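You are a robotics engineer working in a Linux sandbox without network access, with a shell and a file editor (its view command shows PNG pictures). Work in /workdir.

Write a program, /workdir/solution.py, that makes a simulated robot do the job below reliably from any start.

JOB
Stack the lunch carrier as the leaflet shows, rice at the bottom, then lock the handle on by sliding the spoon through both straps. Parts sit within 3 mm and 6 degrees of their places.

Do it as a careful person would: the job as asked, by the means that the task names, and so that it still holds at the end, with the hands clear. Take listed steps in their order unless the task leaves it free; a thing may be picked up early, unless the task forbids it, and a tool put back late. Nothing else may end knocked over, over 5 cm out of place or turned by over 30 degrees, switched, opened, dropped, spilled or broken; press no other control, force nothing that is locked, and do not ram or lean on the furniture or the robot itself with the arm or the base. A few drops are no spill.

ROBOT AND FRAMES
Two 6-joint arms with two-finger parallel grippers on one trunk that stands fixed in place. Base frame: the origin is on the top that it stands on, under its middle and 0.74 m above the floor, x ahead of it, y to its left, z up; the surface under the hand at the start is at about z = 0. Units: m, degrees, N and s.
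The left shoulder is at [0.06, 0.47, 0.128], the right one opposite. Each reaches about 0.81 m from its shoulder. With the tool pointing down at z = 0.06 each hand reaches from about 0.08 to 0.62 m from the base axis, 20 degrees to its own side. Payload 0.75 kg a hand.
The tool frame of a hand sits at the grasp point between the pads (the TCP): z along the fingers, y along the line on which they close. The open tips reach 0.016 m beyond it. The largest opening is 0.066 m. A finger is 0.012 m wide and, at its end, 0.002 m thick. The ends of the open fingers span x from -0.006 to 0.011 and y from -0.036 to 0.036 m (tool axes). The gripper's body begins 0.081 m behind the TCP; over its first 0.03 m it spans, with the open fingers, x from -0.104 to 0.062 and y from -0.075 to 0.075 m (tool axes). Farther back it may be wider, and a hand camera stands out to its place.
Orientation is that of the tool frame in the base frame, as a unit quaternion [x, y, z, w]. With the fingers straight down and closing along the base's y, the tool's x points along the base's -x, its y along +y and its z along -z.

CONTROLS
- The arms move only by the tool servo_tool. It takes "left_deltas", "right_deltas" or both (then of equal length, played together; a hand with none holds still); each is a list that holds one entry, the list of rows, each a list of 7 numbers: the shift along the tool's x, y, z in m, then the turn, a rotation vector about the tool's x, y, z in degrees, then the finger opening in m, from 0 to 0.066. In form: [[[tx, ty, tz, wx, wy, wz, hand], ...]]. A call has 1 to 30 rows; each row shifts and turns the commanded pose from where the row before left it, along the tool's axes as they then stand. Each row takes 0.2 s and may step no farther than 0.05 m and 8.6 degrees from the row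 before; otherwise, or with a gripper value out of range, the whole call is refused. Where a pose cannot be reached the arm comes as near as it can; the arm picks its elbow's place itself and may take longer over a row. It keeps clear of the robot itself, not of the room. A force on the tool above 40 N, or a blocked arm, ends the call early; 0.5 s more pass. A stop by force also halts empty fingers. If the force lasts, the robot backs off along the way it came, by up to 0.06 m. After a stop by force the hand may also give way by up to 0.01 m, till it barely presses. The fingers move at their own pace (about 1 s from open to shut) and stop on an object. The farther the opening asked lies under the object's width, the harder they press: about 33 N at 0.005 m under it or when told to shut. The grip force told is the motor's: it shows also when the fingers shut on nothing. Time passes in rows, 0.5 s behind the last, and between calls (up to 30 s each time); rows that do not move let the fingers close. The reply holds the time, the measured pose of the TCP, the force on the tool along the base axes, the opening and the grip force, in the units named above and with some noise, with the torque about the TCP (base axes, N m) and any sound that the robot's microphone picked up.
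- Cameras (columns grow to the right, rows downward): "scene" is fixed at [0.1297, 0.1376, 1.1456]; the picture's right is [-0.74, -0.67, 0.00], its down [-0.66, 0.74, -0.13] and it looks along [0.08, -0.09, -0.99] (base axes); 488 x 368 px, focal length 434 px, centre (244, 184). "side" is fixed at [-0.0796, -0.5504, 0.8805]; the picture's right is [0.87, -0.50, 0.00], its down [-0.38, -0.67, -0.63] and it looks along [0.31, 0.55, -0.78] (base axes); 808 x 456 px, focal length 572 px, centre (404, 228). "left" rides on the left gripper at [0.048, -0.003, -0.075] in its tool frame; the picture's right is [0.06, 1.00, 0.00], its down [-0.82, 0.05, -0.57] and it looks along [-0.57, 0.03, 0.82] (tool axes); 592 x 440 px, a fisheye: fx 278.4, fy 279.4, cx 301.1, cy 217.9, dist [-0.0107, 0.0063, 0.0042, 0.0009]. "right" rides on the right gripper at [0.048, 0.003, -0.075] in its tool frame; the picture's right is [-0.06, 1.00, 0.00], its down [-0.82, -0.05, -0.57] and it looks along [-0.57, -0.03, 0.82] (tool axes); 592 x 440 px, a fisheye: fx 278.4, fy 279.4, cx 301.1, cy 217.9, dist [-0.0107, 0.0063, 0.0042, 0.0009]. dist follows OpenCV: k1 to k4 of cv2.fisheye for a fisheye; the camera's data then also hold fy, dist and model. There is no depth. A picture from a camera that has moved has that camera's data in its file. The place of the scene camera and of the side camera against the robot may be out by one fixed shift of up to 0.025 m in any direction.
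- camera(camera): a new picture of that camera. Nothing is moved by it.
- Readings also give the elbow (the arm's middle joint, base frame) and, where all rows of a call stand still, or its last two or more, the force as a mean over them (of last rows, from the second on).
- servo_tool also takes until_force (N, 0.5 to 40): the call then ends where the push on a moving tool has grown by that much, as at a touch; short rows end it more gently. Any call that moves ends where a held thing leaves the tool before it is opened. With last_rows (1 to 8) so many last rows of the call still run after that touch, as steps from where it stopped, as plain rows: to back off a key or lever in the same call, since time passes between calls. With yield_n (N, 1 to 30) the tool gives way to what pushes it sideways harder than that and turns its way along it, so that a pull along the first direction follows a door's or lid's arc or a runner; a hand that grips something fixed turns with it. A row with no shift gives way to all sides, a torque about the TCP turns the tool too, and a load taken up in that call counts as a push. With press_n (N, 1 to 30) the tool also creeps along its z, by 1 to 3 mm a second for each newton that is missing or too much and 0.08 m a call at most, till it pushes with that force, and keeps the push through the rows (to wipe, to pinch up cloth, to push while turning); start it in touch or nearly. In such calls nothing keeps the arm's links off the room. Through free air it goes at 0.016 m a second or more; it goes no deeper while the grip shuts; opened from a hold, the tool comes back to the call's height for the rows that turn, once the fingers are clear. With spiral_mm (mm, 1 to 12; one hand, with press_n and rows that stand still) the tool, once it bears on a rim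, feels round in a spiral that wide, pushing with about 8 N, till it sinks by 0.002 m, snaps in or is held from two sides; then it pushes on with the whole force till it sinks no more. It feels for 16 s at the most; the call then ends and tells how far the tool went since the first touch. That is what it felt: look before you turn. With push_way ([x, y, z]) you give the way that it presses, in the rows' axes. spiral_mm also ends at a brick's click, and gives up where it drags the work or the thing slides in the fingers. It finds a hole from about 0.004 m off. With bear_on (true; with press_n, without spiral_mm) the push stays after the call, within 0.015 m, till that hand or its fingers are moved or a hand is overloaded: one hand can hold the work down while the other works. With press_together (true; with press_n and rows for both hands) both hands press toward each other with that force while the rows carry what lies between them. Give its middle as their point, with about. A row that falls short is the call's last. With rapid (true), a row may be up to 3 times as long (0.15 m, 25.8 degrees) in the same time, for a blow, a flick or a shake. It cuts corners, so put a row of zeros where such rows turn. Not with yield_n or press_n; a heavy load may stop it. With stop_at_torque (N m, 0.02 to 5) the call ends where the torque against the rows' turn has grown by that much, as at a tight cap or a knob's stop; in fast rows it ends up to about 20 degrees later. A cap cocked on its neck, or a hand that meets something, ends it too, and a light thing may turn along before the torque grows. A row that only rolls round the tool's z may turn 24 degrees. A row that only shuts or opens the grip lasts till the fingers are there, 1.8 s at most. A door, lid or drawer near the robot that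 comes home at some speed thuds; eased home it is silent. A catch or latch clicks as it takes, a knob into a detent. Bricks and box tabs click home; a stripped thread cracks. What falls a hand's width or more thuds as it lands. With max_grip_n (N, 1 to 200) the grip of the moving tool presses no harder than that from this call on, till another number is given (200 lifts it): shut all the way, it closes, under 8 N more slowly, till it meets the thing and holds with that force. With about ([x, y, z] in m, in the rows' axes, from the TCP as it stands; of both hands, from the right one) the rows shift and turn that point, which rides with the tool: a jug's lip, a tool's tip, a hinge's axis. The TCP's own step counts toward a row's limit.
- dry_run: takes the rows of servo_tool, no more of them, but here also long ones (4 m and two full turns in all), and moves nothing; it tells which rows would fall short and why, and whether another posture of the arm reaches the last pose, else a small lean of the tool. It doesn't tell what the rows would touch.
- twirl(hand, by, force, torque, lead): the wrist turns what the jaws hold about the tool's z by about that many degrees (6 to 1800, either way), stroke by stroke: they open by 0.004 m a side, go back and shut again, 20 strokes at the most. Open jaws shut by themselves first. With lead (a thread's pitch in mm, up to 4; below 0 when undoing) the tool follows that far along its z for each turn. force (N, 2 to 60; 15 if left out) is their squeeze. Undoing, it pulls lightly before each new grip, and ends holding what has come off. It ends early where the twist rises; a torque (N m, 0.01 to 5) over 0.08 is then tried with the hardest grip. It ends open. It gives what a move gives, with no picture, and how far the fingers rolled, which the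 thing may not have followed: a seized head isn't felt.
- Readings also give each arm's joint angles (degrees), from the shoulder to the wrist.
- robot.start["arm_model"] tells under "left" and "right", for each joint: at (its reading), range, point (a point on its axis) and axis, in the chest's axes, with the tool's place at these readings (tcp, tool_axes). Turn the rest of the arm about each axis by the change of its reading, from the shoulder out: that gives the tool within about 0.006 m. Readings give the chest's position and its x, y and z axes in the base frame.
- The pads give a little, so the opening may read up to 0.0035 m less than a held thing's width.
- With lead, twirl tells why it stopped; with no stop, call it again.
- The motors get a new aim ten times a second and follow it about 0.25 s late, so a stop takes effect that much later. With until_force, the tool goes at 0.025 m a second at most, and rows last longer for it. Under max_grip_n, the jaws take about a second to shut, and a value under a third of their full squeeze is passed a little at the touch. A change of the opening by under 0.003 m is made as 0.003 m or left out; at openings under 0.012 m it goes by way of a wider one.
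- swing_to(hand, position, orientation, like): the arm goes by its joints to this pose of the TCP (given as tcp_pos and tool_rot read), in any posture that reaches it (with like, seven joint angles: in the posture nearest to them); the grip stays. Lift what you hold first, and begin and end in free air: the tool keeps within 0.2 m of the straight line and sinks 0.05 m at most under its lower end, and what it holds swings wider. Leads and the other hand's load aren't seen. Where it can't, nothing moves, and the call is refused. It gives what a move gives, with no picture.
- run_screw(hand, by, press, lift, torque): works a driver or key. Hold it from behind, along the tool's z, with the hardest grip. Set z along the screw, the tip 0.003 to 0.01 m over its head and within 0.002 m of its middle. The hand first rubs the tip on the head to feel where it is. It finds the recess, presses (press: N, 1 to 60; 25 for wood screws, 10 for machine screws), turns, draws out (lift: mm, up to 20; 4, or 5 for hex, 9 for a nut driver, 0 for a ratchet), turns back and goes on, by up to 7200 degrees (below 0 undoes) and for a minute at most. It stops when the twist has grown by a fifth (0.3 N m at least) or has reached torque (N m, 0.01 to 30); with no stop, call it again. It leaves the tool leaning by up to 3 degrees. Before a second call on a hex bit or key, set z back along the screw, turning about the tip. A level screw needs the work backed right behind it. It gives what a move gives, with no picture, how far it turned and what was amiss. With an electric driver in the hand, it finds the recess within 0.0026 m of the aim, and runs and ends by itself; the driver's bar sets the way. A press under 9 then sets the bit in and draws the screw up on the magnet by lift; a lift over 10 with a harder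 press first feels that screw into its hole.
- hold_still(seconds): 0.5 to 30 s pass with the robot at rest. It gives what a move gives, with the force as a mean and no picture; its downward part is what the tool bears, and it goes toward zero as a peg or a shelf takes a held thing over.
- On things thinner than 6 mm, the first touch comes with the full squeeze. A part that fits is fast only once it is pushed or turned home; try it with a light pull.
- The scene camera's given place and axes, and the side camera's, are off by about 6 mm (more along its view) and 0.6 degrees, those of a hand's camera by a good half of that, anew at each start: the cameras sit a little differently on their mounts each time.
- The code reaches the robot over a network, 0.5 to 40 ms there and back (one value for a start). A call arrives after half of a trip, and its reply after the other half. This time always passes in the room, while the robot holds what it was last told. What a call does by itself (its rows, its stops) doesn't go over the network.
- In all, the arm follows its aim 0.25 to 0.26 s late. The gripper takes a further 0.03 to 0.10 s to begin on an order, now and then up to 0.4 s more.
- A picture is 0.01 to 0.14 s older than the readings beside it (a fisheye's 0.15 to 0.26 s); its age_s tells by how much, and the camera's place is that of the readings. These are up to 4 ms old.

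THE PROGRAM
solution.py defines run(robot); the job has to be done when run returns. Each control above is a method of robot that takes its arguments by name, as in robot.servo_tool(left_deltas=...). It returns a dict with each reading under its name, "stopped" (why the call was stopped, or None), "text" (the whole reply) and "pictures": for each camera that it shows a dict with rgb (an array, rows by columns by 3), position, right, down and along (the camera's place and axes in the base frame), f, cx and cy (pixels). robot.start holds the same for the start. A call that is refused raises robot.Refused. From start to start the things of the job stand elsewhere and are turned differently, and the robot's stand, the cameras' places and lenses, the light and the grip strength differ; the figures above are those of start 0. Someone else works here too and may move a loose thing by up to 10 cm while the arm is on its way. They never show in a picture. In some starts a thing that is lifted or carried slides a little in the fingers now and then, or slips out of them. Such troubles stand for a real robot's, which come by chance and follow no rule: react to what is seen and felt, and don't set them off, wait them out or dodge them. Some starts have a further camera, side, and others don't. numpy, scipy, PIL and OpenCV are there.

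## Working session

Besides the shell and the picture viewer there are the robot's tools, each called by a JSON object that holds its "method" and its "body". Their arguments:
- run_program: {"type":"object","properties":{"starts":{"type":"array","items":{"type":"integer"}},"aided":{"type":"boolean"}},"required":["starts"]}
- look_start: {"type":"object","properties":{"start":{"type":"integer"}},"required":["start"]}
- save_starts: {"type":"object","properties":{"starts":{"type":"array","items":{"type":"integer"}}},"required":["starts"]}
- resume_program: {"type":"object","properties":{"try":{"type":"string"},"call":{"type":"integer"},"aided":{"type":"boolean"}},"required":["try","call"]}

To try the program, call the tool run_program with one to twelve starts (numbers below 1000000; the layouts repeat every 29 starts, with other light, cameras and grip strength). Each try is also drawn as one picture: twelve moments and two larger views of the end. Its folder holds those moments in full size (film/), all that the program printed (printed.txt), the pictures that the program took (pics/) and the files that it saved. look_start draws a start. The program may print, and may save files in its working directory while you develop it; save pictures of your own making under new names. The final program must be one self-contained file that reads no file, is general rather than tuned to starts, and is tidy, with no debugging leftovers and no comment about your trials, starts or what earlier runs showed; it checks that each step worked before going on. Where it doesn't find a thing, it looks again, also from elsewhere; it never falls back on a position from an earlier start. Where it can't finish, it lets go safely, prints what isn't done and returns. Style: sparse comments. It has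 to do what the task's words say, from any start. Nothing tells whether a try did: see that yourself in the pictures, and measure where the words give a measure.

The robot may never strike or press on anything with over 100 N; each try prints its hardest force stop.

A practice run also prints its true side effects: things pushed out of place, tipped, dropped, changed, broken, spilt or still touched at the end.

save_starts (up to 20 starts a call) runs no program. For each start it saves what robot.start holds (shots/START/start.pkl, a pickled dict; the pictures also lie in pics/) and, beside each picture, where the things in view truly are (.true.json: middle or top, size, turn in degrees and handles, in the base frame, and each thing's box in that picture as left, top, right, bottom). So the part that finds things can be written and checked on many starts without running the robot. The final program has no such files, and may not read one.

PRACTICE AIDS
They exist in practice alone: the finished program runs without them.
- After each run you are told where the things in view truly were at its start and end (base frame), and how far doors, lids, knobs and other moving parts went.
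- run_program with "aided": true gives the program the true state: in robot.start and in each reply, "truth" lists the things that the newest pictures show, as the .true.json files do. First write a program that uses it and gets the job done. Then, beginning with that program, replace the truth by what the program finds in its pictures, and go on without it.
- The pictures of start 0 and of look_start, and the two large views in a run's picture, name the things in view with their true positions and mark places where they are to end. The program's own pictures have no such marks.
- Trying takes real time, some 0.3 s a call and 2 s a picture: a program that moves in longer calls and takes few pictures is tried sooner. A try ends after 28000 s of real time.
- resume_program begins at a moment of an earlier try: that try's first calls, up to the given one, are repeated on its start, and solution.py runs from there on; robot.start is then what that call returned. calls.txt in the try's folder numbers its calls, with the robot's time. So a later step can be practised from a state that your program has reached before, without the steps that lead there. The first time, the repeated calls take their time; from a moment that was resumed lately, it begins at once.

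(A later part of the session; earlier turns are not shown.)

{"method": "run_program", "body": {"starts": [2900,2910,2911,2912,2913,2914,2915,2916,2917,2918,2919,2920], "aided": true}}

```text
start 2900: the program ran to its end; ended at 830 s after 506 calls; force stops 0; side effects: none; picture: runs/024_start2900/film.png
truly, at the start (base frame, m): carrier frame middle [0.329, 0.071, 0.124], turned 164.0 degrees; rice tier middle [0.426, 0.239, 0.031], turned 81.0 degrees; sambar tier middle [0.259, -0.103, 0.031], turned -88.0 degrees; kootu tier middle [0.222, 0.424, 0.031], turned -69.0 degrees; beans tier middle [0.23, 0.256, 0.031], turned -76.0 degrees; beetroot tier middle [0.488, 0.444, 0.03], turned -153.0 degrees; carrier lid middle [0.235, -0.318, 0.02], turned 113.0 degrees; carrier handle middle [0.372, -0.109, 0.037], turned -88.0 degrees; locking spoon middle [0.444, -0.214, 0.019], turned -88.0 degrees; lunch carrier leaflet middle [0.641, 0.128, 0.133], turned -91.0 degrees; draining board middle [0.334, -0.18, 0.01], turned -88.0 degrees; draining board middle [0.347, 0.343, 0.004], turned -90.0 degrees; draining board middle [0.35, -0.38, -0.176], turned -90.0 degrees
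truly, at the end (base frame, m): carrier frame middle [0.274, 0.056, 0.124], turned -113.0 degrees; rice tier middle [0.274, 0.056, 0.027], turned -113.0 degrees; sambar tier middle [0.275, 0.056, 0.067], turned -113.0 degrees; kootu tier middle [0.274, 0.056, 0.107], turned 67.0 degrees; beans tier middle [0.274, 0.055, 0.147], turned 67.0 degrees; beetroot tier middle [0.274, 0.055, 0.187], turned 67.0 degrees; carrier lid middle [0.274, 0.056, 0.216], turned 165.0 degrees; carrier handle middle [0.274, 0.057, 0.258], turned -113.0 degrees; locking spoon middle [0.265, 0.036, 0.231], turned -112.0 degrees; draining board middle [0.347, 0.343, 0.004], turned -90.0 degrees; draining board middle [0.334, -0.18, 0.01], turned -88.0 degrees; lunch carrier leaflet middle [0.641, 0.128, 0.133], turned -91.0 degrees; draining board middle [0.35, -0.38, -0.176], turned -90.0 degrees
the carrier is not where it was
the carrier is stacked and locked

start 2910: the program ran to its end; ended at 753 s after 458 calls; force stops 0; side effects: none; picture: runs/024_start2910/film.png
truly, at the start (base frame, m): carrier frame middle [0.279, 0.084, 0.124], turned -145.0 degrees; rice tier middle [0.454, 0.205, 0.031], turned -86.0 degrees; sambar tier middle [0.246, -0.12, 0.031], turned -172.0 degrees; kootu tier middle [0.355, 0.385, 0.031], turned -18.0 degrees; beans tier middle [0.188, 0.29, 0.027], turned -165.0 degrees; beetroot tier middle [0.458, 0.421, 0.031], turned 157.0 degrees; carrier lid middle [0.256, -0.289, 0.02], turned 14.0 degrees; carrier handle middle [0.394, -0.115, 0.037], turned -92.0 degrees; locking spoon middle [0.458, -0.225, 0.019], turned -92.0 degrees; draining board middle [0.352, -0.183, 0.01], turned -92.0 degrees; lunch carrier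 leaflet middle [0.641, 0.078, 0.133], turned -89.0 degrees; draining board middle [0.352, 0.345, 0.004], turned -88.0 degrees
truly, at the end (base frame, m): carrier frame middle [0.284, 0.063, 0.124], turned -113.0 degrees; rice tier middle [0.285, 0.062, 0.027], turned -113.0 degrees; sambar tier middle [0.285, 0.061, 0.067], turned -113.0 degrees; kootu tier middle [0.284, 0.061, 0.107], turned -113.0 degrees; beans tier middle [0.283, 0.062, 0.147], turned 67.0 degrees; beetroot tier middle [0.282, 0.061, 0.187], turned 67.0 degrees; carrier lid middle [0.283, 0.062, 0.216], turned -66.0 degrees; carrier handle middle [0.283, 0.062, 0.258], turned -112.0 degrees; locking spoon middle [0.274, 0.041, 0.231], turned -113.0 degrees; draining board middle [0.352, 0.345, 0.004], turned -88.0 degrees; draining board middle [0.352, -0.183, 0.01], turned -92.0 degrees; lunch carrier leaflet middle [0.641, 0.078, 0.133], turned -89.0 degrees
the carrier is stacked and locked

start 2911: the program ran to its end; ended at 800 s after 477 calls; force stops 0; side effects: none; picture: runs/024_start2911/film.png
truly, at the start (base frame, m): carrier frame middle [0.25, 0.112, 0.124], turned 99.0 degrees; rice tier middle [0.444, 0.212, 0.031], turned 75.0 degrees; sambar tier middle [0.214, -0.073, 0.031], turned -42.0 degrees; kootu tier middle [0.276, 0.468, 0.031], turned 149.0 degrees; beans tier middle [0.268, 0.28, 0.031], turned -92.0 degrees; beetroot tier middle [0.464, 0.409, 0.031], turned 48.0 degrees; carrier lid middle [0.241, -0.283, 0.02], turned -155.0 degrees; carrier handle middle [0.385, -0.115, 0.037], turned -90.0 degrees; locking spoon middle [0.453, -0.223, 0.019], turned -90.0 degrees; draining board middle [0.345, -0.185, 0.01], turned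 -90.0 degrees; draining board middle [0.343, 0.357, 0.004], turned -92.0 degrees; lunch carrier leaflet middle [0.643, 0.055, 0.133], turned -91.0 degrees
truly, at the end (base frame, m): carrier frame middle [0.28, 0.051, 0.124], turned 66.0 degrees; rice tier middle [0.28, 0.05, 0.027], turned 66.0 degrees; sambar tier middle [0.28, 0.05, 0.067], turned -114.0 degrees; kootu tier middle [0.281, 0.05, 0.107], turned -114.0 degrees; beans tier middle [0.281, 0.05, 0.147], turned -114.0 degrees; beetroot tier middle [0.28, 0.05, 0.187], turned -114.0 degrees; carrier lid middle [0.28, 0.05, 0.216], turned 138.0 degrees; carrier handle middle [0.28, 0.051, 0.258], turned -113.0 degrees; locking spoon middle [0.27, 0.029, 0.231], turned -114.0 degrees; draining board middle [0.343, 0.357, 0.004], turned -92.0 degrees; draining board middle [0.345, -0.185, 0.01], turned -90.0 degrees; lunch carrier leaflet middle [0.643, 0.055, 0.133], turned -91.0 degrees
the beans is not where it was
the carrier is stacked and locked

start 2912: the program ran to its end; ended at 938 s after 558 calls; force stops 0; side effects: none; picture: runs/024_start2912/film.png
truly, at the start (base frame, m): carrier frame middle [0.304, 0.096, 0.124], turned 85.0 degrees; rice tier middle [0.448, 0.28, 0.031], turned 7.0 degrees; sambar tier middle [0.216, -0.09, 0.031], turned -35.0 degrees; kootu tier middle [0.286, 0.426, 0.031], turned -91.0 degrees; beans tier middle [0.241, 0.262, 0.031], turned -68.0 degrees; beetroot tier middle [0.485, 0.493, 0.031], turned 139.0 degrees; carrier lid middle [0.34, -0.304, 0.02], turned 6.0 degrees; carrier handle middle [0.371, -0.104, 0.037], turned -87.0 degrees; locking spoon middle [0.444, -0.208, 0.019], turned -87.0 degrees; draining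 board middle [0.334, -0.175, 0.01], turned -87.0 degrees; lunch carrier leaflet middle [0.63, 0.08, 0.133], turned -90.0 degrees; draining board middle [0.357, 0.345, 0.004], turned -91.0 degrees
truly, at the end (base frame, m): carrier frame middle [0.281, 0.061, 0.124], turned 68.0 degrees; rice tier middle [0.28, 0.06, 0.027], turned 67.0 degrees; sambar tier middle [0.281, 0.059, 0.067], turned -112.0 degrees; kootu tier middle [0.28, 0.06, 0.107], turned 68.0 degrees; beans tier middle [0.281, 0.059, 0.147], turned 67.0 degrees; beetroot tier middle [0.28, 0.06, 0.187], turned -112.0 degrees; carrier lid middle [0.281, 0.061, 0.216], turned -122.0 degrees; carrier handle middle [0.281, 0.061, 0.258], turned -112.0 degrees; locking spoon middle [0.272, 0.041, 0.231], turned -113.0 degrees; draining board middle [0.357, 0.345, 0.004], turned -91.0 degrees; draining board middle [0.334, -0.175, 0.01], turned -87.0 degrees; lunch carrier leaflet middle [0.63, 0.08, 0.133], turned -90.0 degrees
the rice is not where it was
the carrier is stacked and locked

start 2913: the program ran to its end; ended at 700 s after 402 calls; force stops 0; side effects: none; picture: runs/024_start2913/film.png
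truly, at the start (base frame, m): carrier frame middle [0.31, 0.08, 0.124], turned -90.0 degrees; rice tier middle [0.43, 0.263, 0.031], turned -36.0 degrees; sambar tier middle [0.204, -0.075, 0.03], turned 36.0 degrees; kootu tier middle [0.292, 0.469, 0.031], turned 171.0 degrees; beans tier middle [0.26, 0.228, 0.031], turned -87.0 degrees; beetroot tier middle [0.489, 0.433, 0.029], turned 79.0 degrees; carrier lid middle [0.261, -0.296, 0.02], turned 123.0 degrees; carrier handle middle [0.385, -0.115, 0.037], turned -90.0 degrees; locking spoon middle [0.453, -0.223, 0.019], turned -90.0 degrees; draining board middle [0.345, -0.185, 0.01], turned -90.0 degrees; lunch carrier leaflet middle [0.633, 0.083, 0.133], turned -89.0 degrees; draining board middle [0.345, 0.345, 0.004], turned -90.0 degrees
truly, at the end (base frame, m): carrier frame middle [0.281, 0.055, 0.124], turned -113.0 degrees; rice tier middle [0.282, 0.054, 0.027], turned 67.0 degrees; sambar tier middle [0.282, 0.053, 0.067], turned 67.0 degrees; kootu tier middle [0.282, 0.054, 0.107], turned -113.0 degrees; beans tier middle [0.282, 0.055, 0.147], turned 68.0 degrees; beetroot tier middle [0.282, 0.055, 0.187], turned 67.0 degrees; carrier lid middle [0.283, 0.054, 0.216], turned -49.0 degrees; carrier handle middle [0.281, 0.054, 0.258], turned -113.0 degrees; locking spoon middle [0.272, 0.034, 0.231], turned -113.0 degrees; draining board middle [0.345, 0.345, 0.004], turned -90.0 degrees; draining board middle [0.345, -0.185, 0.01], turned -90.0 degrees; lunch carrier leaflet middle [0.633, 0.083, 0.133], turned -89.0 degrees
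the carrier is stacked and locked

start 2914: the program ran to its end; ended at 742 s after 446 calls; force stops 0; side effects: none; picture: runs/024_start2914/film.png
truly, at the start (base frame, m): carrier frame middle [0.272, 0.084, 0.124], turned 111.0 degrees; rice tier middle [0.417, 0.265, 0.031], turned -90.0 degrees; sambar tier middle [0.283, -0.088, 0.031], turned -94.0 degrees; kootu tier middle [0.239, 0.505, 0.03], turned 24.0 degrees; beans tier middle [0.196, 0.263, 0.029], turned 89.0 degrees; beetroot tier middle [0.463, 0.434, 0.031], turned 65.0 degrees; carrier lid middle [0.24, -0.251, 0.02], turned 56.0 degrees; carrier handle middle [0.394, -0.106, 0.037], turned -94.0 degrees; locking spoon middle [0.455, -0.218, 0.019], turned -94.0 degrees; lunch carrier leaflet middle [0.625, 0.097, 0.133], turned -86.0 degrees; draining board middle [0.349, -0.173, 0.01], turned -94.0 degrees; draining board middle [0.345, 0.345, 0.004], turned -90.0 degrees; spice box lid middle [0.4, -0.38, -0.142], turned -90.0 degrees; draining board middle [0.35, -0.38, -0.176], turned -90.0 degrees
truly, at the end (base frame, m): carrier frame middle [0.28, 0.068, 0.124], turned 67.0 degrees; rice tier middle [0.281, 0.068, 0.027], turned 67.0 degrees; sambar tier middle [0.281, 0.067, 0.067], turned -113.0 degrees; kootu tier middle [0.281, 0.067, 0.107], turned -113.0 degrees; beans tier middle [0.28, 0.067, 0.147], turned 67.0 degrees; beetroot tier middle [0.28, 0.068, 0.187], turned 67.0 degrees; carrier lid middle [0.281, 0.068, 0.216], turned 138.0 degrees; carrier handle middle [0.28, 0.068, 0.258], turned -113.0 degrees; locking spoon middle [0.271, 0.047, 0.231], turned -113.0 degrees; draining board middle [0.345, 0.345, 0.004], turned -90.0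 degrees; draining board middle [0.349, -0.173, 0.01], turned -94.0 degrees; spice box lid middle [0.4, -0.38, -0.142], turned -90.0 degrees; draining board middle [0.35, -0.38, -0.176], turned -90.0 degrees; lunch carrier leaflet middle [0.625, 0.097, 0.133], turned -86.0 degrees
the carrier is stacked and locked

start 2915: the program ran to its end; ended at 903 s after 524 calls; force stops 0; side effects: none; picture: runs/024_start2915/film.png
truly, at the start (base frame, m): carrier frame middle [0.251, 0.074, 0.124], turned 24.0 degrees; rice tier middle [0.412, 0.242, 0.031], turned -105.0 degrees; sambar tier middle [0.225, -0.142, 0.031], turned -178.0 degrees; kootu tier middle [0.309, 0.511, 0.03], turned -6.0 degrees; beans tier middle [0.26, 0.272, 0.031], turned -92.0 degrees; beetroot tier middle [0.48, 0.469, 0.03], turned -87.0 degrees; carrier lid middle [0.358, -0.344, 0.02], turned 8.0 degrees; carrier handle middle [0.369, -0.119, 0.037], turned -82.0 degrees; locking spoon middle [0.452, -0.216, 0.019], turned -82.0 degrees; draining board middle [0.34, -0.194, 0.01], turned -82.0 degrees; lunch carrier leaflet middle [0.639, 0.102, 0.133], turned -91.0 degrees; draining board middle [0.334, 0.35, 0.004], turned -92.0 degrees
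truly, at the end (base frame, m): carrier frame middle [0.294, 0.04, 0.124], turned 60.0 degrees; rice tier middle [0.295, 0.039, 0.027], turned -120.0 degrees; sambar tier middle [0.295, 0.038, 0.067], turned 60.0 degrees; kootu tier middle [0.295, 0.039, 0.107], turned 60.0 degrees; beans tier middle [0.294, 0.04, 0.147], turned 60.0 degrees; beetroot tier middle [0.294, 0.039, 0.187], turned 60.0 degrees; carrier lid middle [0.293, 0.038, 0.216], turned 145.0 degrees; carrier handle middle [0.293, 0.039, 0.258], turned -120.0 degrees; locking spoon middle [0.282, 0.021, 0.231], turned -120.0 degrees; draining board middle [0.334, 0.35, 0.004], turned -92.0 degrees; draining board middle [0.34, -0.194, 0.01], turned -82.0 degrees; lunch carrier leaflet middle [0.639, 0.102, 0.133], turned -91.0 degrees
the left arm stopped in row 23 (left hand): the held thing left the tool; the commanded pose is now the measured one
the left arm stopped in row 7 (left hand): the held thing left the tool; the commanded pose is now the measured one
the beans is not where it was
the carrier is stacked and locked

start 2916: the program ran to its end; ended at 859 s after 515 calls; force stops 0; side effects: none; picture: runs/024_start2916/film.png
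truly, at the start (base frame, m): carrier frame middle [0.21, 0.133, 0.124], turned 9.0 degrees; rice tier middle [0.367, 0.101, 0.023], turned 91.0 degrees; sambar tier middle [0.149, -0.055, 0.029], turned -176.0 degrees; kootu tier middle [0.248, 0.538, 0.031], turned -146.0 degrees; beans tier middle [0.247, 0.315, 0.031], turned 49.0 degrees; beetroot tier middle [0.44, 0.546, 0.03], turned -40.0 degrees; carrier lid middle [0.241, -0.284, 0.02], turned -164.0 degrees; carrier handle middle [0.335, -0.065, 0.037], turned -90.0 degrees; locking spoon middle [0.403, -0.172, 0.019], turned -90.0 degrees; draining board middle [0.295, -0.135, 0.01], turned -90.0 degrees; lunch carrier leaflet middle [0.58, 0.13, 0.133], turned -90.0 degrees; draining board middle [0.315, 0.419, 0.004], turned -83.0 degrees
truly, at the end (base frame, m): carrier frame middle [0.24, 0.1, 0.124], turned 73.0 degrees; rice tier middle [0.24, 0.1, 0.027], turned -107.0 degrees; sambar tier middle [0.239, 0.1, 0.067], turned -107.0 degrees; kootu tier middle [0.24, 0.099, 0.107], turned 72.0 degrees; beans tier middle [0.241, 0.1, 0.147], turned -108.0 degrees; beetroot tier middle [0.24, 0.1, 0.187], turned -107.0 degrees; carrier lid middle [0.24, 0.101, 0.216], turned -15.0 degrees; carrier handle middle [0.242, 0.098, 0.257], turned -107.0 degrees; locking spoon middle [0.235, 0.079, 0.23], turned -107.0 degrees; draining board middle [0.315, 0.419, 0.004], turned -83.0 degrees; draining board middle [0.295, -0.135, 0.01], turned -90.0 degrees; lunch carrier leaflet middle [0.58, 0.13, 0.133], turned -90.0 degrees; draining board middle [0.3, -0.33, -0.176], turned -90.0 degrees
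the beans is not where it was
the handle is out of reach
the handle is out of reach
the handle is out of reach
the handle is out of reach
the handle is out of reach
the handle is out of reach
the handle still leans by 3 degrees
the carrier is stacked and locked

start 2917: the program ran to its end; ended at 868 s after 526 calls; force stops 0; side effects: none; picture: runs/024_start2917/film.png
truly, at the start (base frame, m): carrier frame middle [0.352, 0.08, 0.124], turned -11.0 degrees; rice tier middle [0.417, 0.265, 0.031], turned -90.0 degrees; sambar tier middle [0.254, -0.085, 0.031], turned -107.0 degrees; kootu tier middle [0.253, 0.402, 0.031], turned 1.0 degrees; beans tier middle [0.201, 0.218, 0.029], turned -83.0 degrees; beetroot tier middle [0.45, 0.51, 0.029], turned 107.0 degrees; carrier lid middle [0.347, -0.273, 0.02], turned 115.0 degrees; carrier handle middle [0.385, -0.115, 0.037], turned -90.0 degrees; locking spoon middle [0.453, -0.222, 0.019], turned -90.0 degrees; draining board middle [0.345, -0.185, 0.01], turned -90.0 degrees; lunch carrier leaflet middle [0.621, 0.14, 0.133], turned -86.0 degrees; draining board middle [0.345, 0.345, 0.004], turned -90.0 degrees
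truly, at the end (base frame, m): carrier frame middle [0.275, 0.048, 0.124], turned 67.0 degrees; rice tier middle [0.275, 0.048, 0.027], turned -113.0 degrees; sambar tier middle [0.276, 0.048, 0.067], turned -113.0 degrees; kootu tier middle [0.276, 0.047, 0.107], turned -113.0 degrees; beans tier middle [0.275, 0.047, 0.147], turned -113.0 degrees; beetroot tier middle [0.276, 0.048, 0.187], turned -113.0 degrees; carrier lid middle [0.275, 0.049, 0.216], turned -46.0 degrees; carrier handle middle [0.275, 0.049, 0.258], turned -113.0 degrees; locking spoon middle [0.266, 0.028, 0.231], turned -113.0 degrees; draining board middle [0.345, 0.345, 0.004], turned -90.0 degrees; draining board middle [0.345, -0.185, 0.01], turned -90.0 degrees; lunch carrier leaflet middle [0.621, 0.14, 0.133], turned -86.0 degrees
the beetroot does not sit in its place
a pose is out of the right arm's reach
the carrier is stacked and locked

start 2918: the program ran to its end; ended at 782 s after 457 calls; force stops 0; side effects: none; picture: runs/024_start2918/film.png
truly, at the start (base frame, m): carrier frame middle [0.333, 0.097, 0.124], turned -72.0 degrees; rice tier middle [0.412, 0.276, 0.031], turned -87.0 degrees; sambar tier middle [0.222, -0.1, 0.031], turned -6.0 degrees; kootu tier middle [0.285, 0.452, 0.031], turned -125.0 degrees; beans tier middle [0.23, 0.269, 0.031], turned 120.0 degrees; beetroot tier middle [0.476, 0.499, 0.029], turned 154.0 degrees; carrier lid middle [0.265, -0.338, 0.02], turned -16.0 degrees; carrier handle middle [0.361, -0.072, 0.037], turned 98.0 degrees; locking spoon middle [0.449, -0.228, 0.019], turned -88.0 degrees; draining board middle [0.34, -0.194, 0.01], turned -88.0 degrees; lunch carrier leaflet middle [0.615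, 0.158, 0.133], turned -84.0 degrees; draining board middle [0.336, 0.352, 0.004], turned -87.0 degrees
truly, at the end (base frame, m): carrier frame middle [0.273, 0.042, 0.124], turned -112.0 degrees; rice tier middle [0.274, 0.041, 0.027], turned -112.0 degrees; sambar tier middle [0.274, 0.04, 0.067], turned -112.0 degrees; kootu tier middle [0.274, 0.041, 0.107], turned -112.0 degrees; beans tier middle [0.274, 0.042, 0.147], turned -112.0 degrees; beetroot tier middle [0.273, 0.042, 0.187], turned -112.0 degrees; carrier lid middle [0.273, 0.041, 0.216], turned 171.0 degrees; carrier handle middle [0.273, 0.043, 0.258], turned 68.0 degrees; locking spoon middle [0.264, 0.022, 0.231], turned -112.0 degrees; draining board middle [0.336, 0.352, 0.004], turned -87.0 degrees; draining board middle [0.34, -0.194, 0.01], turned -88.0 degrees; lunch carrier leaflet middle [0.615, 0.158, 0.133], turned -84.0 degrees; spice box lid middle [0.4, -0.38, -0.142], turned -90.0 degrees; short divider middle [0.262, -0.38, -0.163], turned -90.0 degrees; draining board middle [0.35, -0.38, -0.176], turned -90.0 degrees
the carrier is stacked and locked

start 2919: the program ran to its end; ended at 861 s after 490 calls; force stops 0; side effects: none; picture: runs/024_start2919/film.png
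truly, at the start (base frame, m): carrier frame middle [0.247, 0.076, 0.124], turned 98.0 degrees; rice tier middle [0.407, 0.255, 0.031], turned -90.0 degrees; sambar tier middle [0.206, -0.079, 0.03], turned 179.0 degrees; kootu tier middle [0.26, 0.444, 0.031], turned -44.0 degrees; beans tier middle [0.236, 0.246, 0.031], turned 58.0 degrees; beetroot tier middle [0.476, 0.482, 0.03], turned 37.0 degrees; carrier lid middle [0.26, -0.314, 0.02], turned 93.0 degrees; carrier handle middle [0.385, -0.115, 0.037], turned -90.0 degrees; locking spoon middle [0.453, -0.222, 0.019], turned -90.0 degrees; draining board middle [0.345, -0.185, 0.01], turned -90.0 degrees; lunch carrier leaflet middle [0.614, 0.119, 0.133], turned -94.0 degrees; draining board middle [0.335, 0.335, 0.004], turned -90.0 degrees
truly, at the end (base frame, m): carrier frame middle [0.284, 0.051, 0.124], turned 67.0 degrees; rice tier middle [0.283, 0.05, 0.027], turned -113.0 degrees; sambar tier middle [0.284, 0.05, 0.067], turned -113.0 degrees; kootu tier middle [0.284, 0.05, 0.107], turned 68.0 degrees; beans tier middle [0.284, 0.05, 0.147], turned -113.0 degrees; beetroot tier middle [0.284, 0.05, 0.187], turned -113.0 degrees; carrier lid middle [0.284, 0.051, 0.216], turned -13.0 degrees; carrier handle middle [0.284, 0.051, 0.258], turned -113.0 degrees; locking spoon middle [0.275, 0.031, 0.231], turned -112.0 degrees; draining board middle [0.335, 0.335, 0.004], turned -90.0 degrees; draining board middle [0.345, -0.185, 0.01], turned -90.0 degrees; lunch carrier leaflet middle [0.614, 0.119, 0.133], turned -94.0 degrees
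the sambar is not where it was
the left arm stopped in row 7 (left hand): the held thing left the tool; the commanded pose is now the measured one
the carrier is stacked and locked

start 2920: the program ran to its end; ended at 789 s after 478 calls; force stops 0; side effects: none; picture: runs/024_start2920/film.png
truly, at the start (base frame, m): carrier frame middle [0.31, 0.08, 0.124], turned -90.0 degrees; rice tier middle [0.417, 0.265, 0.031], turned -90.0 degrees; sambar tier middle [0.207, -0.093, 0.031], turned 4.0 degrees; kootu tier middle [0.236, 0.465, 0.031], turned -108.0 degrees; beans tier middle [0.179, 0.229, 0.027], turned -100.0 degrees; beetroot tier middle [0.423, 0.498, 0.031], turned -103.0 degrees; carrier lid middle [0.251, -0.284, 0.02], turned 9.0 degrees; carrier handle middle [0.376, -0.093, 0.037], turned -91.0 degrees; locking spoon middle [0.443, -0.201, 0.019], turned -91.0 degrees; draining board middle [0.335, -0.162, 0.01], turned -91.0 degrees; lunch carrier leaflet middle [0.631, 0.162, 0.133], turned -89.0 degrees; draining board middle [0.345, 0.345, 0.004], turned -90.0 degrees
truly, at the end (base frame, m): carrier frame middle [0.281, 0.082, 0.124], turned -112.0 degrees; rice tier middle [0.282, 0.081, 0.027], turned -112.0 degrees; sambar tier middle [0.282, 0.08, 0.067], turned 68.0 degrees; kootu tier middle [0.282, 0.081, 0.107], turned 68.0 degrees; beans tier middle [0.282, 0.082, 0.147], turned 68.0 degrees; beetroot tier middle [0.283, 0.082, 0.187], turned 68.0 degrees; carrier lid middle [0.283, 0.081, 0.216], turned -71.0 degrees; carrier handle middle [0.281, 0.082, 0.258], turned -112.0 degrees; locking spoon middle [0.273, 0.062, 0.231], turned -112.0 degrees; draining board middle [0.345, 0.345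, 0.004], turned -90.0 degrees; draining board middle [0.335, -0.162, 0.01], turned -91.0 degrees; lunch carrier leaflet middle [0.631, 0.162, 0.133], turned -89.0 degrees
the carrier is stacked and locked
```

```bash
cd /workdir && ls && wc -l src/*.py && ls runs | tail -30
```

```text
bias.py
build.py
dev.py
ed.py
exp
final.py
final_v1.py
hl.sh
hv.py
kall.sh
kin.py
lg.sh
mc.py
mont.py
pics
runs
shares.py
shots
show.py
solution.py
src
src_ctx3
src_ctx4
src_ctx5
src_ctx6
start0
sv.py
t1.py
t10.py
t11.py
t12.py
t13.py
t14.py
t15.py
t16.py
t17.py
t18.py
t19.py
t2.py
t20.py
t21.py
t22.py
t23.py
t24.py
t25.py
t26.py
t27.py
t28.py
t29.py
t3.py
t30.py
t31.py
t32.py
t33.py
t34.py
t35.py
t36.py
t37.py
t37b.py
t38.py
t39.py
t4.py
t5.py
t6.py
t7.py
t8.py
t9.py
tab.py
v
  111 src/a_geom.py
  161 src/b_shapes.py
  256 src/c_vision.py
   59 src/d_belief.py
  248 src/e_arm.py
  192 src/f_world.py
  111 src/g_finder.py
   94 src/h_scout.py
  152 src/i_handler.py
  388 src/j_job.py
 1772 total
020_start101
020_start102
020_start103
020_start104
020_start105
020_start106
021_start2900
021_start2901
021_start2902
021_start2903
021_start2904
021_start2905
021_start2906
021_start2907
021_start2908
021_start2909
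023_start2900
023_start2904
024_start2900
024_start2910
024_start2911
024_start2912
024_start2913
024_start2914
024_start2915
024_start2916
024_start2917
024_start2918
024_start2919
024_start2920
```

```bash
cd /workdir && cat src/j_job.py
```

```text
ORDER = (*FOODS, 'lid', 'handle', 'spoon')
STAND = np.array([0.28, 0.04])
STRAP_TOP, PLATE_TOP = 0.248, 0.2323
SEATS = {**{food: 0.004 + 0.04 * i for i, food in enumerate(FOODS)}, 'lid': 0.205, 'handle': 0.229}
TURNS = {TIER: (0, 180), LID: range(0, 360, 15), HANDLE: (0, 180), SPOON: (0,)}
# The spoon's tip along the straps' line and above the handle's plate, and its dip in degrees.
SPOON_WAY = ((-0.1, 0.009, 0), (-0.08, 0.009, 0.5), (-0.067, 0.008, 1), (-0.066, 0.003, 1), (-0.066, 0, 1), (-0.052, 0, 0.7),
             (0, 0, 0.5), (0.051, 0, 0.4), (0.067, 0, 0.3), (0.0774, 0, 0), (0.0774, 0, 0))
SHOVED = np.r_[0.0045, 0.0045, 0, 0, 0, 3 * DEG]
ROCKED = spread(0.7, 2)
THREADED = np.r_[0.004, spread(1, 0.4)[1:]]


def way_in(part, turn):
    """The poses, against the frame's axis, by which a part goes in; the last is its place."""
    if part.shape is SPOON:
        return [flat(tip, 0, PLATE_TOP + above, 180) @ turned(EY, -dip) @ pose(EX * 0.1008) for tip, above, dip in SPOON_WAY]
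    seat = SEATS[part.name]
    heights = {TIER: np.linspace(STRAP_TOP - 0.022, seat + 0.012, 3 if seat < 0.06 else 2),
               LID: (seat + 0.01,), HANDLE: (STRAP_TOP + 0.004, STRAP_TOP - 0.01)}
    return [flat(0, 0, z, turn) for z in (STRAP_TOP + 0.009, *heights[part.shape], seat)]


class Job(Handler):
    """The steps of the leaflet."""

    stand, turn, stacked, rightings, aside = None, None, 0, 0, 0.0

    @property
    def frame(self):
        return self.named('frame')

    def carrier(self):
        """The frame and the parts that were seen to sit on it, from the bottom up."""
        return [self.frame, *map(self.named, ORDER[:self.stacked])]

    def axis(self):
        """The frame's level pose, with its x along the straps away from the right shoulder."""
        F = levelled(self.frame.pose(), self.frame.pose()[2, 3])
        return F if F[:3, 0] @ (F[:3, 3] - self.right.shoulder) > 0 else F @ turned(EZ, 180)

    def against_axis(self, part):
        return inv(self.axis()) @ part.pose()

    def courses(self, part, turns):
        ways = [way_in(part, turn) for turn in turns]
        return [[self.axis() @ P for P in (way[0], way[len(way) // 2], way[-1])] for way in ways]

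    def seated(self, part):
        T, place, points = self.against_axis(part), way_in(part, 0)[-1], part.shape.balls[:, :3]
        askew = part.shape.period and abs(wrap(yaw_of(T) - yaw_of(place), part.shape.period)) > 5
        rise = (carry(T, points) - carry(place, points))[:, 2]
        within = 0.0022 if part.shape is SPOON else 0.0032
        return not askew and np.linalg.norm(gap(T, place)[:2]) < within and rise.max() < 0.0035 and rise.min() > -0.006

    def engaged(self, part):
        """Whether a part is on its way into the carrier, or in it."""
        x, y, z = self.against_axis(part)[:3, 3]
        if part.shape is SPOON:
            return -0.2 < x < 0.05 and abs(y) < 0.02 and z > 0.2
        return part is not self.frame and np.hypot(x, y) < 0.03

    def slacks(self, thing):
        threaded = thing.shape is SPOON and self.engaged(thing) and self.against_axis(thing)[0, 3] > -0.158
        return (THREADED,) if threaded else super().slacks(thing)

    def sees_carrier(self, view, slack=SHOVED):
        top = [part for part in self.carrier()[1:] if part.shape is not SPOON][-1:]
        fits = [self.see(view, self.frame, slack=slack)] + [self.see(view, part, slack=ROCKED) for part in top]
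        return sum(fit.found.sum() for fit in fits) > 0.33 * sum(fit.extent for fit in fits) + 3

    def stand_frame(self):
        """Sets the empty frame where both arms reach it, with its straps in line with the right arm."""
        self.find_carrier()
        frame = self.frame
        spots, now = self.spots(frame, 0.014), levelled(frame.pose(), frame.pose()[2, 3])
        cost = np.linalg.norm((spots[:, :2] - STAND) * (0.6, 1), axis=1) + 10 * spots[:, 2]
        for arm in self.arms:
            self.park(self.other(arm))
            for spot in spots[np.argsort(cost)[:12]]:
                turn = wrap(bearing(spot - self.right.shoulder) - yaw_of(now), 180)
                for by in (turn, turn - 180 * np.sign(turn)):
                    shift = np.r_[spot - now[:3, 3], 0, 0, by * DEG]
                    course, end = [raised(nudged(now, t * shift), 0.012) for t in np.linspace(0, 1, 30)], nudged(now, shift)
                    chosen = self.choose(arm, frame, now, GRIPS[FRAME], [course + [raised(end, 0.055)]])
                    if chosen and np.abs(np.diff(arm.joints(np.array(course) @ chosen[0]), axis=0)).max() < 30 * DEG:
                        return self.move_frame(arm, chosen[0], course, end)
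        raise Trouble('the frame has no place to stand')

    def move_frame(self, arm, grip, course, end):
        self.stand = None
        self.take(arm, self.frame, grip)
        arm.glide(arm.holding(course[0]), 0.005)
        arm.play(arm.joints(arm.holding(np.array(course))))
        arm.glide(arm.holding(raised(end, -0.002)), 0.004, free=False)
        self.let_go(arm, None, end, UPRIGHT)
        arm.grip(OPEN)
        self.see(self.picture(arm), self.frame, slack=MOVED)
        if tilt_of(self.frame.pose()) > 1.8:
            raise Trouble('the frame does not stand flat')
        self.frame.put(None, levelled(self.frame.pose(), end[2, 3]), UPRIGHT)
        self.stand = end
        if not (self.sees_carrier(self.look_at(arm, self.frame)) and self.stands()):
            raise Trouble('the frame does not stand where it was set')

    def stands(self):
        if self.stand is None:
            return False
        T = inv(self.stand) @ self.frame.pose()
        return np.linalg.norm(T[:2, 3]) < 0.018 and abs(wrap(yaw_of(T), 180)) < 10

    def lift(self, arm):
        """Takes the held thing off the table, or out of the carrier the way it goes in."""
        thing = arm.held
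        if self.engaged(thing):
            x, _, z = (way_in(thing, 0)[0] - self.against_axis(thing))[:3, 3]
            way = x * self.axis()[:3, 0] if thing.shape is SPOON else max(0, z) * EZ
            arm.withdraw(pose(way) @ arm.tool.pose(), 0.006)
        elif thing.pose()[2, 3] < 0.04:
            arm.glide(raised(arm.tool.pose(), 0.05))

    def relay(self, part, arm, courses):
        """Has a part set down where the arm can take it along one of the courses."""
        spots, choice = self.spots(part, 0.03), RELAY_GRIPS[part.shape]
        for helper in (self.other(arm), arm):
            self.park(self.other(helper))
            reach = np.max([np.linalg.norm(spots[:, :2] - a.shoulder[:2], axis=1) for a in (arm, helper)], 0)
            for spot in spots[np.argsort(np.maximum(reach, 0.36) + self.rng.uniform(0, 0.01, len(spots)))[:15]]:
                places = [flat(*spot, bearing(spot - arm.shoulder) + yaw) for yaw in (90, 270, 120, 300, 60, 240, 0, 180)]
                places = [P for P in places if self.choose(arm, part, P, GRIPS[part.shape], courses)]
                chosen = places and self.choose(helper, part, part.pose(), choice, [[raised(P, 0.04), P] for P in places])
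                if chosen:
                    self.take(helper, part, chosen[0])
                    self.lift(helper)
                    self.check_load(helper)
                    return self.set_down(helper, chosen[1][-1])
        raise Trouble(f'the {part.name} is out of reach')

    def fetch(self, arm, part):
        """Takes a part up with a grip that allows it to go in, and notes its turn against the frame's axis."""
        self.turn = None
        for _ in range(3):
            self.park(self.other(arm))
            courses = self.courses(part, TURNS[part.shape])
            chosen = self.choose(arm, part, part.pose(), GRIPS[part.shape], courses)
            if chosen and not (part.shape is SPOON and self.misses % 2 and not self.engaged(part)):
                self.turn = yaw_of(inv(self.axis()) @ chosen[1][-1])
                self.take(arm, part, chosen[0])
                self.lift(arm)
                return self.check_load(arm)
            self.relay(part, arm, courses)
        raise Trouble(f'the {part.name} is out of reach')

    def post(self, arm, part):
        """Sets the other hand where it sees a part go in and is out of the arm's way."""
        looker, toward = self.other(arm), yaw_of(self.axis())
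        keep_off = list(arm.balls(arm.joints(arm.holding(np.array(self.courses(part, [self.turn])[0])))))
        if part.shape is TIER:
            points, pick = FRAME.balls[:, :3], ((0.18, 0.28), (45, 75), (toward + 30, toward + 75))
        else:
            points = mm(np.vstack([block((-70, -59, 0, 59, 70), (-15, 15), (230, 245)), block([0], (0, 14, 27), (280, 300))]))
            pick = (0.09, 0.15), (30, 55), (toward - 115, toward - 65)
        self.vantage(looker, carry(self.axis(), points), np.ones(len(points)), *pick, 0, keep_off)
        if not self.sees_carrier(self.picture(looker), 3 * SHOVED):
            raise Trouble('the carrier is not where it was')

    def watch(self, arm):
        """Looks at the load and the carrier with both hands."""
        own, others = self.picture(arm), self.picture(self.other(arm))
        if not self.sees_load(arm, own):
            raise Trouble(f'the {arm.held.name} is not seen in the fingers')
        if not self.sees_carrier(others):
            raise Trouble('the carrier is not where it was')
        self.see(others, arm.held)
        self.sees_carrier(own, None)
        note('rel', arm.held, self.frame)

    def centre(self, arm, P, within_mm):
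        """Edges the held part to a pose till it is near enough along the straps' line, across it and in height."""
        for i in range(16):
            if (np.abs(gap(self.against_axis(arm.held), P)[:3]) < mm(within_mm)).all():
                break
            arm.glide(arm.holding(self.axis() @ P), 0.003)
            if i % 5 == 0:
                self.watch(arm)
        note('rel', arm.held, self.frame)
        note('centred', i, (P[:3, 3] * 1000).round(1), (gap(self.against_axis(arm.held), P)[:3] * 1000).round(1))

    def line_up(self, arm, stage, inside):
        """Takes the held part to a stage on its way in, looks at it and sets it right."""
        def goal():
            return arm.holding(self.axis() @ stage)

        arm.glide(goal(), np.clip(arm.miss(goal()) / 12, 0.003, 0.008))
        self.watch(arm)
        if inside and arm.miss(goal()) > 0.005:
            raise Trouble(f'the {arm.held.name} is caught on its way in')
        for _ in range(3):
            if arm.miss(goal()) < 0.0015:
                return
            arm.settle(goal(), 0.0011, 6)
            self.watch(arm)
        if arm.miss(goal()) > 0.005:
            raise Trouble(f'the {arm.held.name} does not line up')

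    def insert(self, arm, part, stages, place):
        """Takes the held part by stages to its place, and lets go once it is seen there."""
        for i, stage in enumerate(stages):
            self.line_up(arm, stage, i > 0)
            if part.shape is HANDLE and i == 1:
                self.centre(arm, stage, (0.5, 1.5, 2.5))
        if part.shape is HANDLE:
            self.centre(arm, raised(place, 0.0007), (1, 0.2, 1.2))
            self.aside = self.against_axis(part)[1, 3]
        elif part.shape is SPOON:
            self.centre(arm, place, (0.6, 1.2, 1.5))
        else:
            arm.glide(arm.holding(self.axis() @ raised(place, -0.0035)), 0.003, free=False)
            self.watch(arm)
        if not self.seated(part):
            raise Trouble(f'the {part.name} does not go home')
        self.let_go(arm, self.frame, self.axis() @ place, 2 * BUILT)

    def adjust(self, part, stage, place):
        """Takes hold of a part that is nearly in its place and sets it right."""
        self.park(self.left)
        chosen = self.choose(self.right, part, part.pose(), GRIPS[part.shape], [[self.axis() @ place]])
        if not chosen:
            raise Trouble(f'the {part.name} is out of reach')
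        self.turn = yaw_of(place)
        self.take(self.right, part, chosen[0])
        self.post(self.right, part)
        self.insert(self.right, part, [stage], place)

    def inspect(self, part, hands):
        self.stacked = ORDER.index(part.name)
        views = [self.picture(hand) for hand in hands]
        for view in views:
            self.sees_carrier(view)
        seen = [self.see(view, part, slack=self.slacks(part)[0]).good for view in views]
        note('rel', part, self.frame)
        if not (any(seen) and self.seated(part)):
            raise Trouble(f'the {part.name} does not sit in its place')
        self.stacked += 1

    def fit(self, part, offset):
        arm = self.left if part.shape is TIER else self.right
        if not (self.stacked or self.stands() or self.engaged(part)):
            if arm.held:
                self.set_down(arm, part.home)
            self.stand_frame()
        if part.shape is SPOON and not arm.held and self.engaged(part) and self.against_axis(part)[0, 3] > -0.036:
            self.adjust(part, *way_in(part, 0)[-2:])
        else:
            if not arm.held:
                self.fetch(arm, part)
            self.post(arm, part)
            *stages, place = way_in(part, self.turn)
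            stages = pose(offset) @ np.array(stages)
            self.travel(arm, arm.holding(self.axis() @ stages[0]))
            self.insert(arm, part, stages, place)
        self.inspect(part, (arm, self.other(arm)))
        if part.shape is TIER:
            arm.glide(raised(arm.tool.pose(), STRAP_TOP - 0.03 - SEATS[part.name]), 0.02)

    def right_handle(self):
        """Sets the handle level if it leans off the straps' narrow shoulders; tells whether it was moved."""
        handle, views = self.named('handle'), [self.picture(hand) for hand in self.arms]
        for view in views:
            self.sees_carrier(view)
        place = flat(0, 0, SEATS['handle'], 180 * round(yaw_of(self.against_axis(handle)) / 180))
        handle.put(self.frame, self.axis() @ place, spread(1, 3))
        for view in views:
            self.see(view, handle)
        note('rel', handle, self.frame)
        lean = self.against_axis(handle)[1, 2]
        if abs(lean) < 1.6 * DEG:
            return False
        if self.rightings == 6:
            print(f'the handle still leans by {abs(lean) / DEG:.0f} degrees')
            return False
        self.rightings += 1
        place[1, 3] = np.clip(self.aside - 0.0005 * np.sign(lean), -0.001, 0.001)
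        self.adjust(handle, raised(place, 0.0015), place)
        self.named('spoon').loosen(THREADED / 2)
        return True

    def clear(self, arm, keep):
        """Gets a hand clear of everything; what it still holds is put back, unless it may keep a sound grip."""
        arm.pause()
        thing = arm.held
        if thing and grips(arm, thing) and thing not in self.carrier()[1:]:
            self.lift(arm)
            if not (self.sees_load(arm, self.picture(arm)) and keep and tilt_of(arm.grasp @ thing.local) < 7):
                self.put_back(arm)
            return
        if thing:
            arm.held = None
            if thing is self.frame:
                thing.put(None, levelled(thing.pose()), UPRIGHT)
            elif self.engaged(thing):
                T = thing.pose()
                thing.put(self.frame, T if thing.shape is SPOON else levelled(T, self.axis()[2, 3] + SEATS[thing.name]), SLID)
            else:
                thing.put(None, levelled(thing.pose(), RESTS[thing.shape][0]), NEW)
        if arm.asked == 0:
            arm.grip(min(OPEN, arm.opening + 0.012))
        if self.room(arm, arm.q[None])[0] < 0.015:
            arm.retreat(0.04)

    def find_carrier(self):
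        """Looks at the frame and, where it has been moved, for it."""
        for widen in (0, 3, 8, 8) if self.stacked else (0,):
            with self.above(OVER_FRAME if widen else OVER_PARTS):
                view = self.look_at(self.lookers(self.frame)[0], self.frame)
            if widen:
                self.frame.loosen(widen * SHOVED)
                self.see(view, self.carrier()[-1], 0.4)
            if self.sees_carrier(view, 3 * SHOVED):
                return
        self.find_again(self.frame)

    def recover(self, keep):
        """Gets the hands clear after a trouble, and looks where things are now."""
        for arm in self.arms:
            self.clear(arm, keep and self.turn is not None and arm.held is not self.frame)
        self.find_carrier()
        part = self.handled
        if part is None or part in self.carrier() or any(arm.held for arm in self.arms):
            return
        if self.engaged(part) and any(self.see(self.look_at(hand, part), part, 0.4, 2 * SLID).good for hand in self.lookers(part)):
            self.stacked += int(self.seated(part))
        else:
            part.put(None, levelled(part.pose()), NEW)
            self.find_again(part)

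    def do(self):
        self.survey()
        note('surveyed')
        troubles = 0
        for _ in range(40):
            try:
                if troubles:
                    self.recover(keep=troubles % 3 > 0)
                if self.stacked < len(ORDER):
                    self.fit(self.named(ORDER[self.stacked]), self.rng.normal(0, 0.001, 3) * (troubles > 1))
                elif not self.right_handle():
                    self.face(self.right, self.named('spoon'))
                    return self.inspect(self.named('spoon'), self.arms[::-1])
                troubles = 0
            except Trouble as trouble:
                print(trouble)
                note('TROUBLE', trouble)
                troubles += 1
                if troubles == 10:
                    return

    def leave(self):
        """Lets go of anything that is held and takes the hands away."""
        def lower(arm):
            arm.glide(arm.holding(levelled(arm.held.pose(), 0.006)), 0.005, free=False)

        for arm in self.arms:
            if arm.held or arm.asked == 0:
                attempt(self.clear, arm, False)
            if arm.held:
                attempt(lower, arm)
                attempt(self.let_go, arm, None, arm.held.pose(), NEW)
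        if self.frame:
            attempt(self.park, self.right)
            attempt(self.park, self.left)


def attempt(action, *arguments):
    try:
        action(*arguments)
    except Trouble as trouble:
        print(trouble)


def run(robot):
    job = Job(robot)
    attempt(job.do)
    job.leave()
    undone = ORDER[job.stacked:]
    print('not in place: ' + ', '.join(undone) if undone else 'the carrier is stacked and locked')
```

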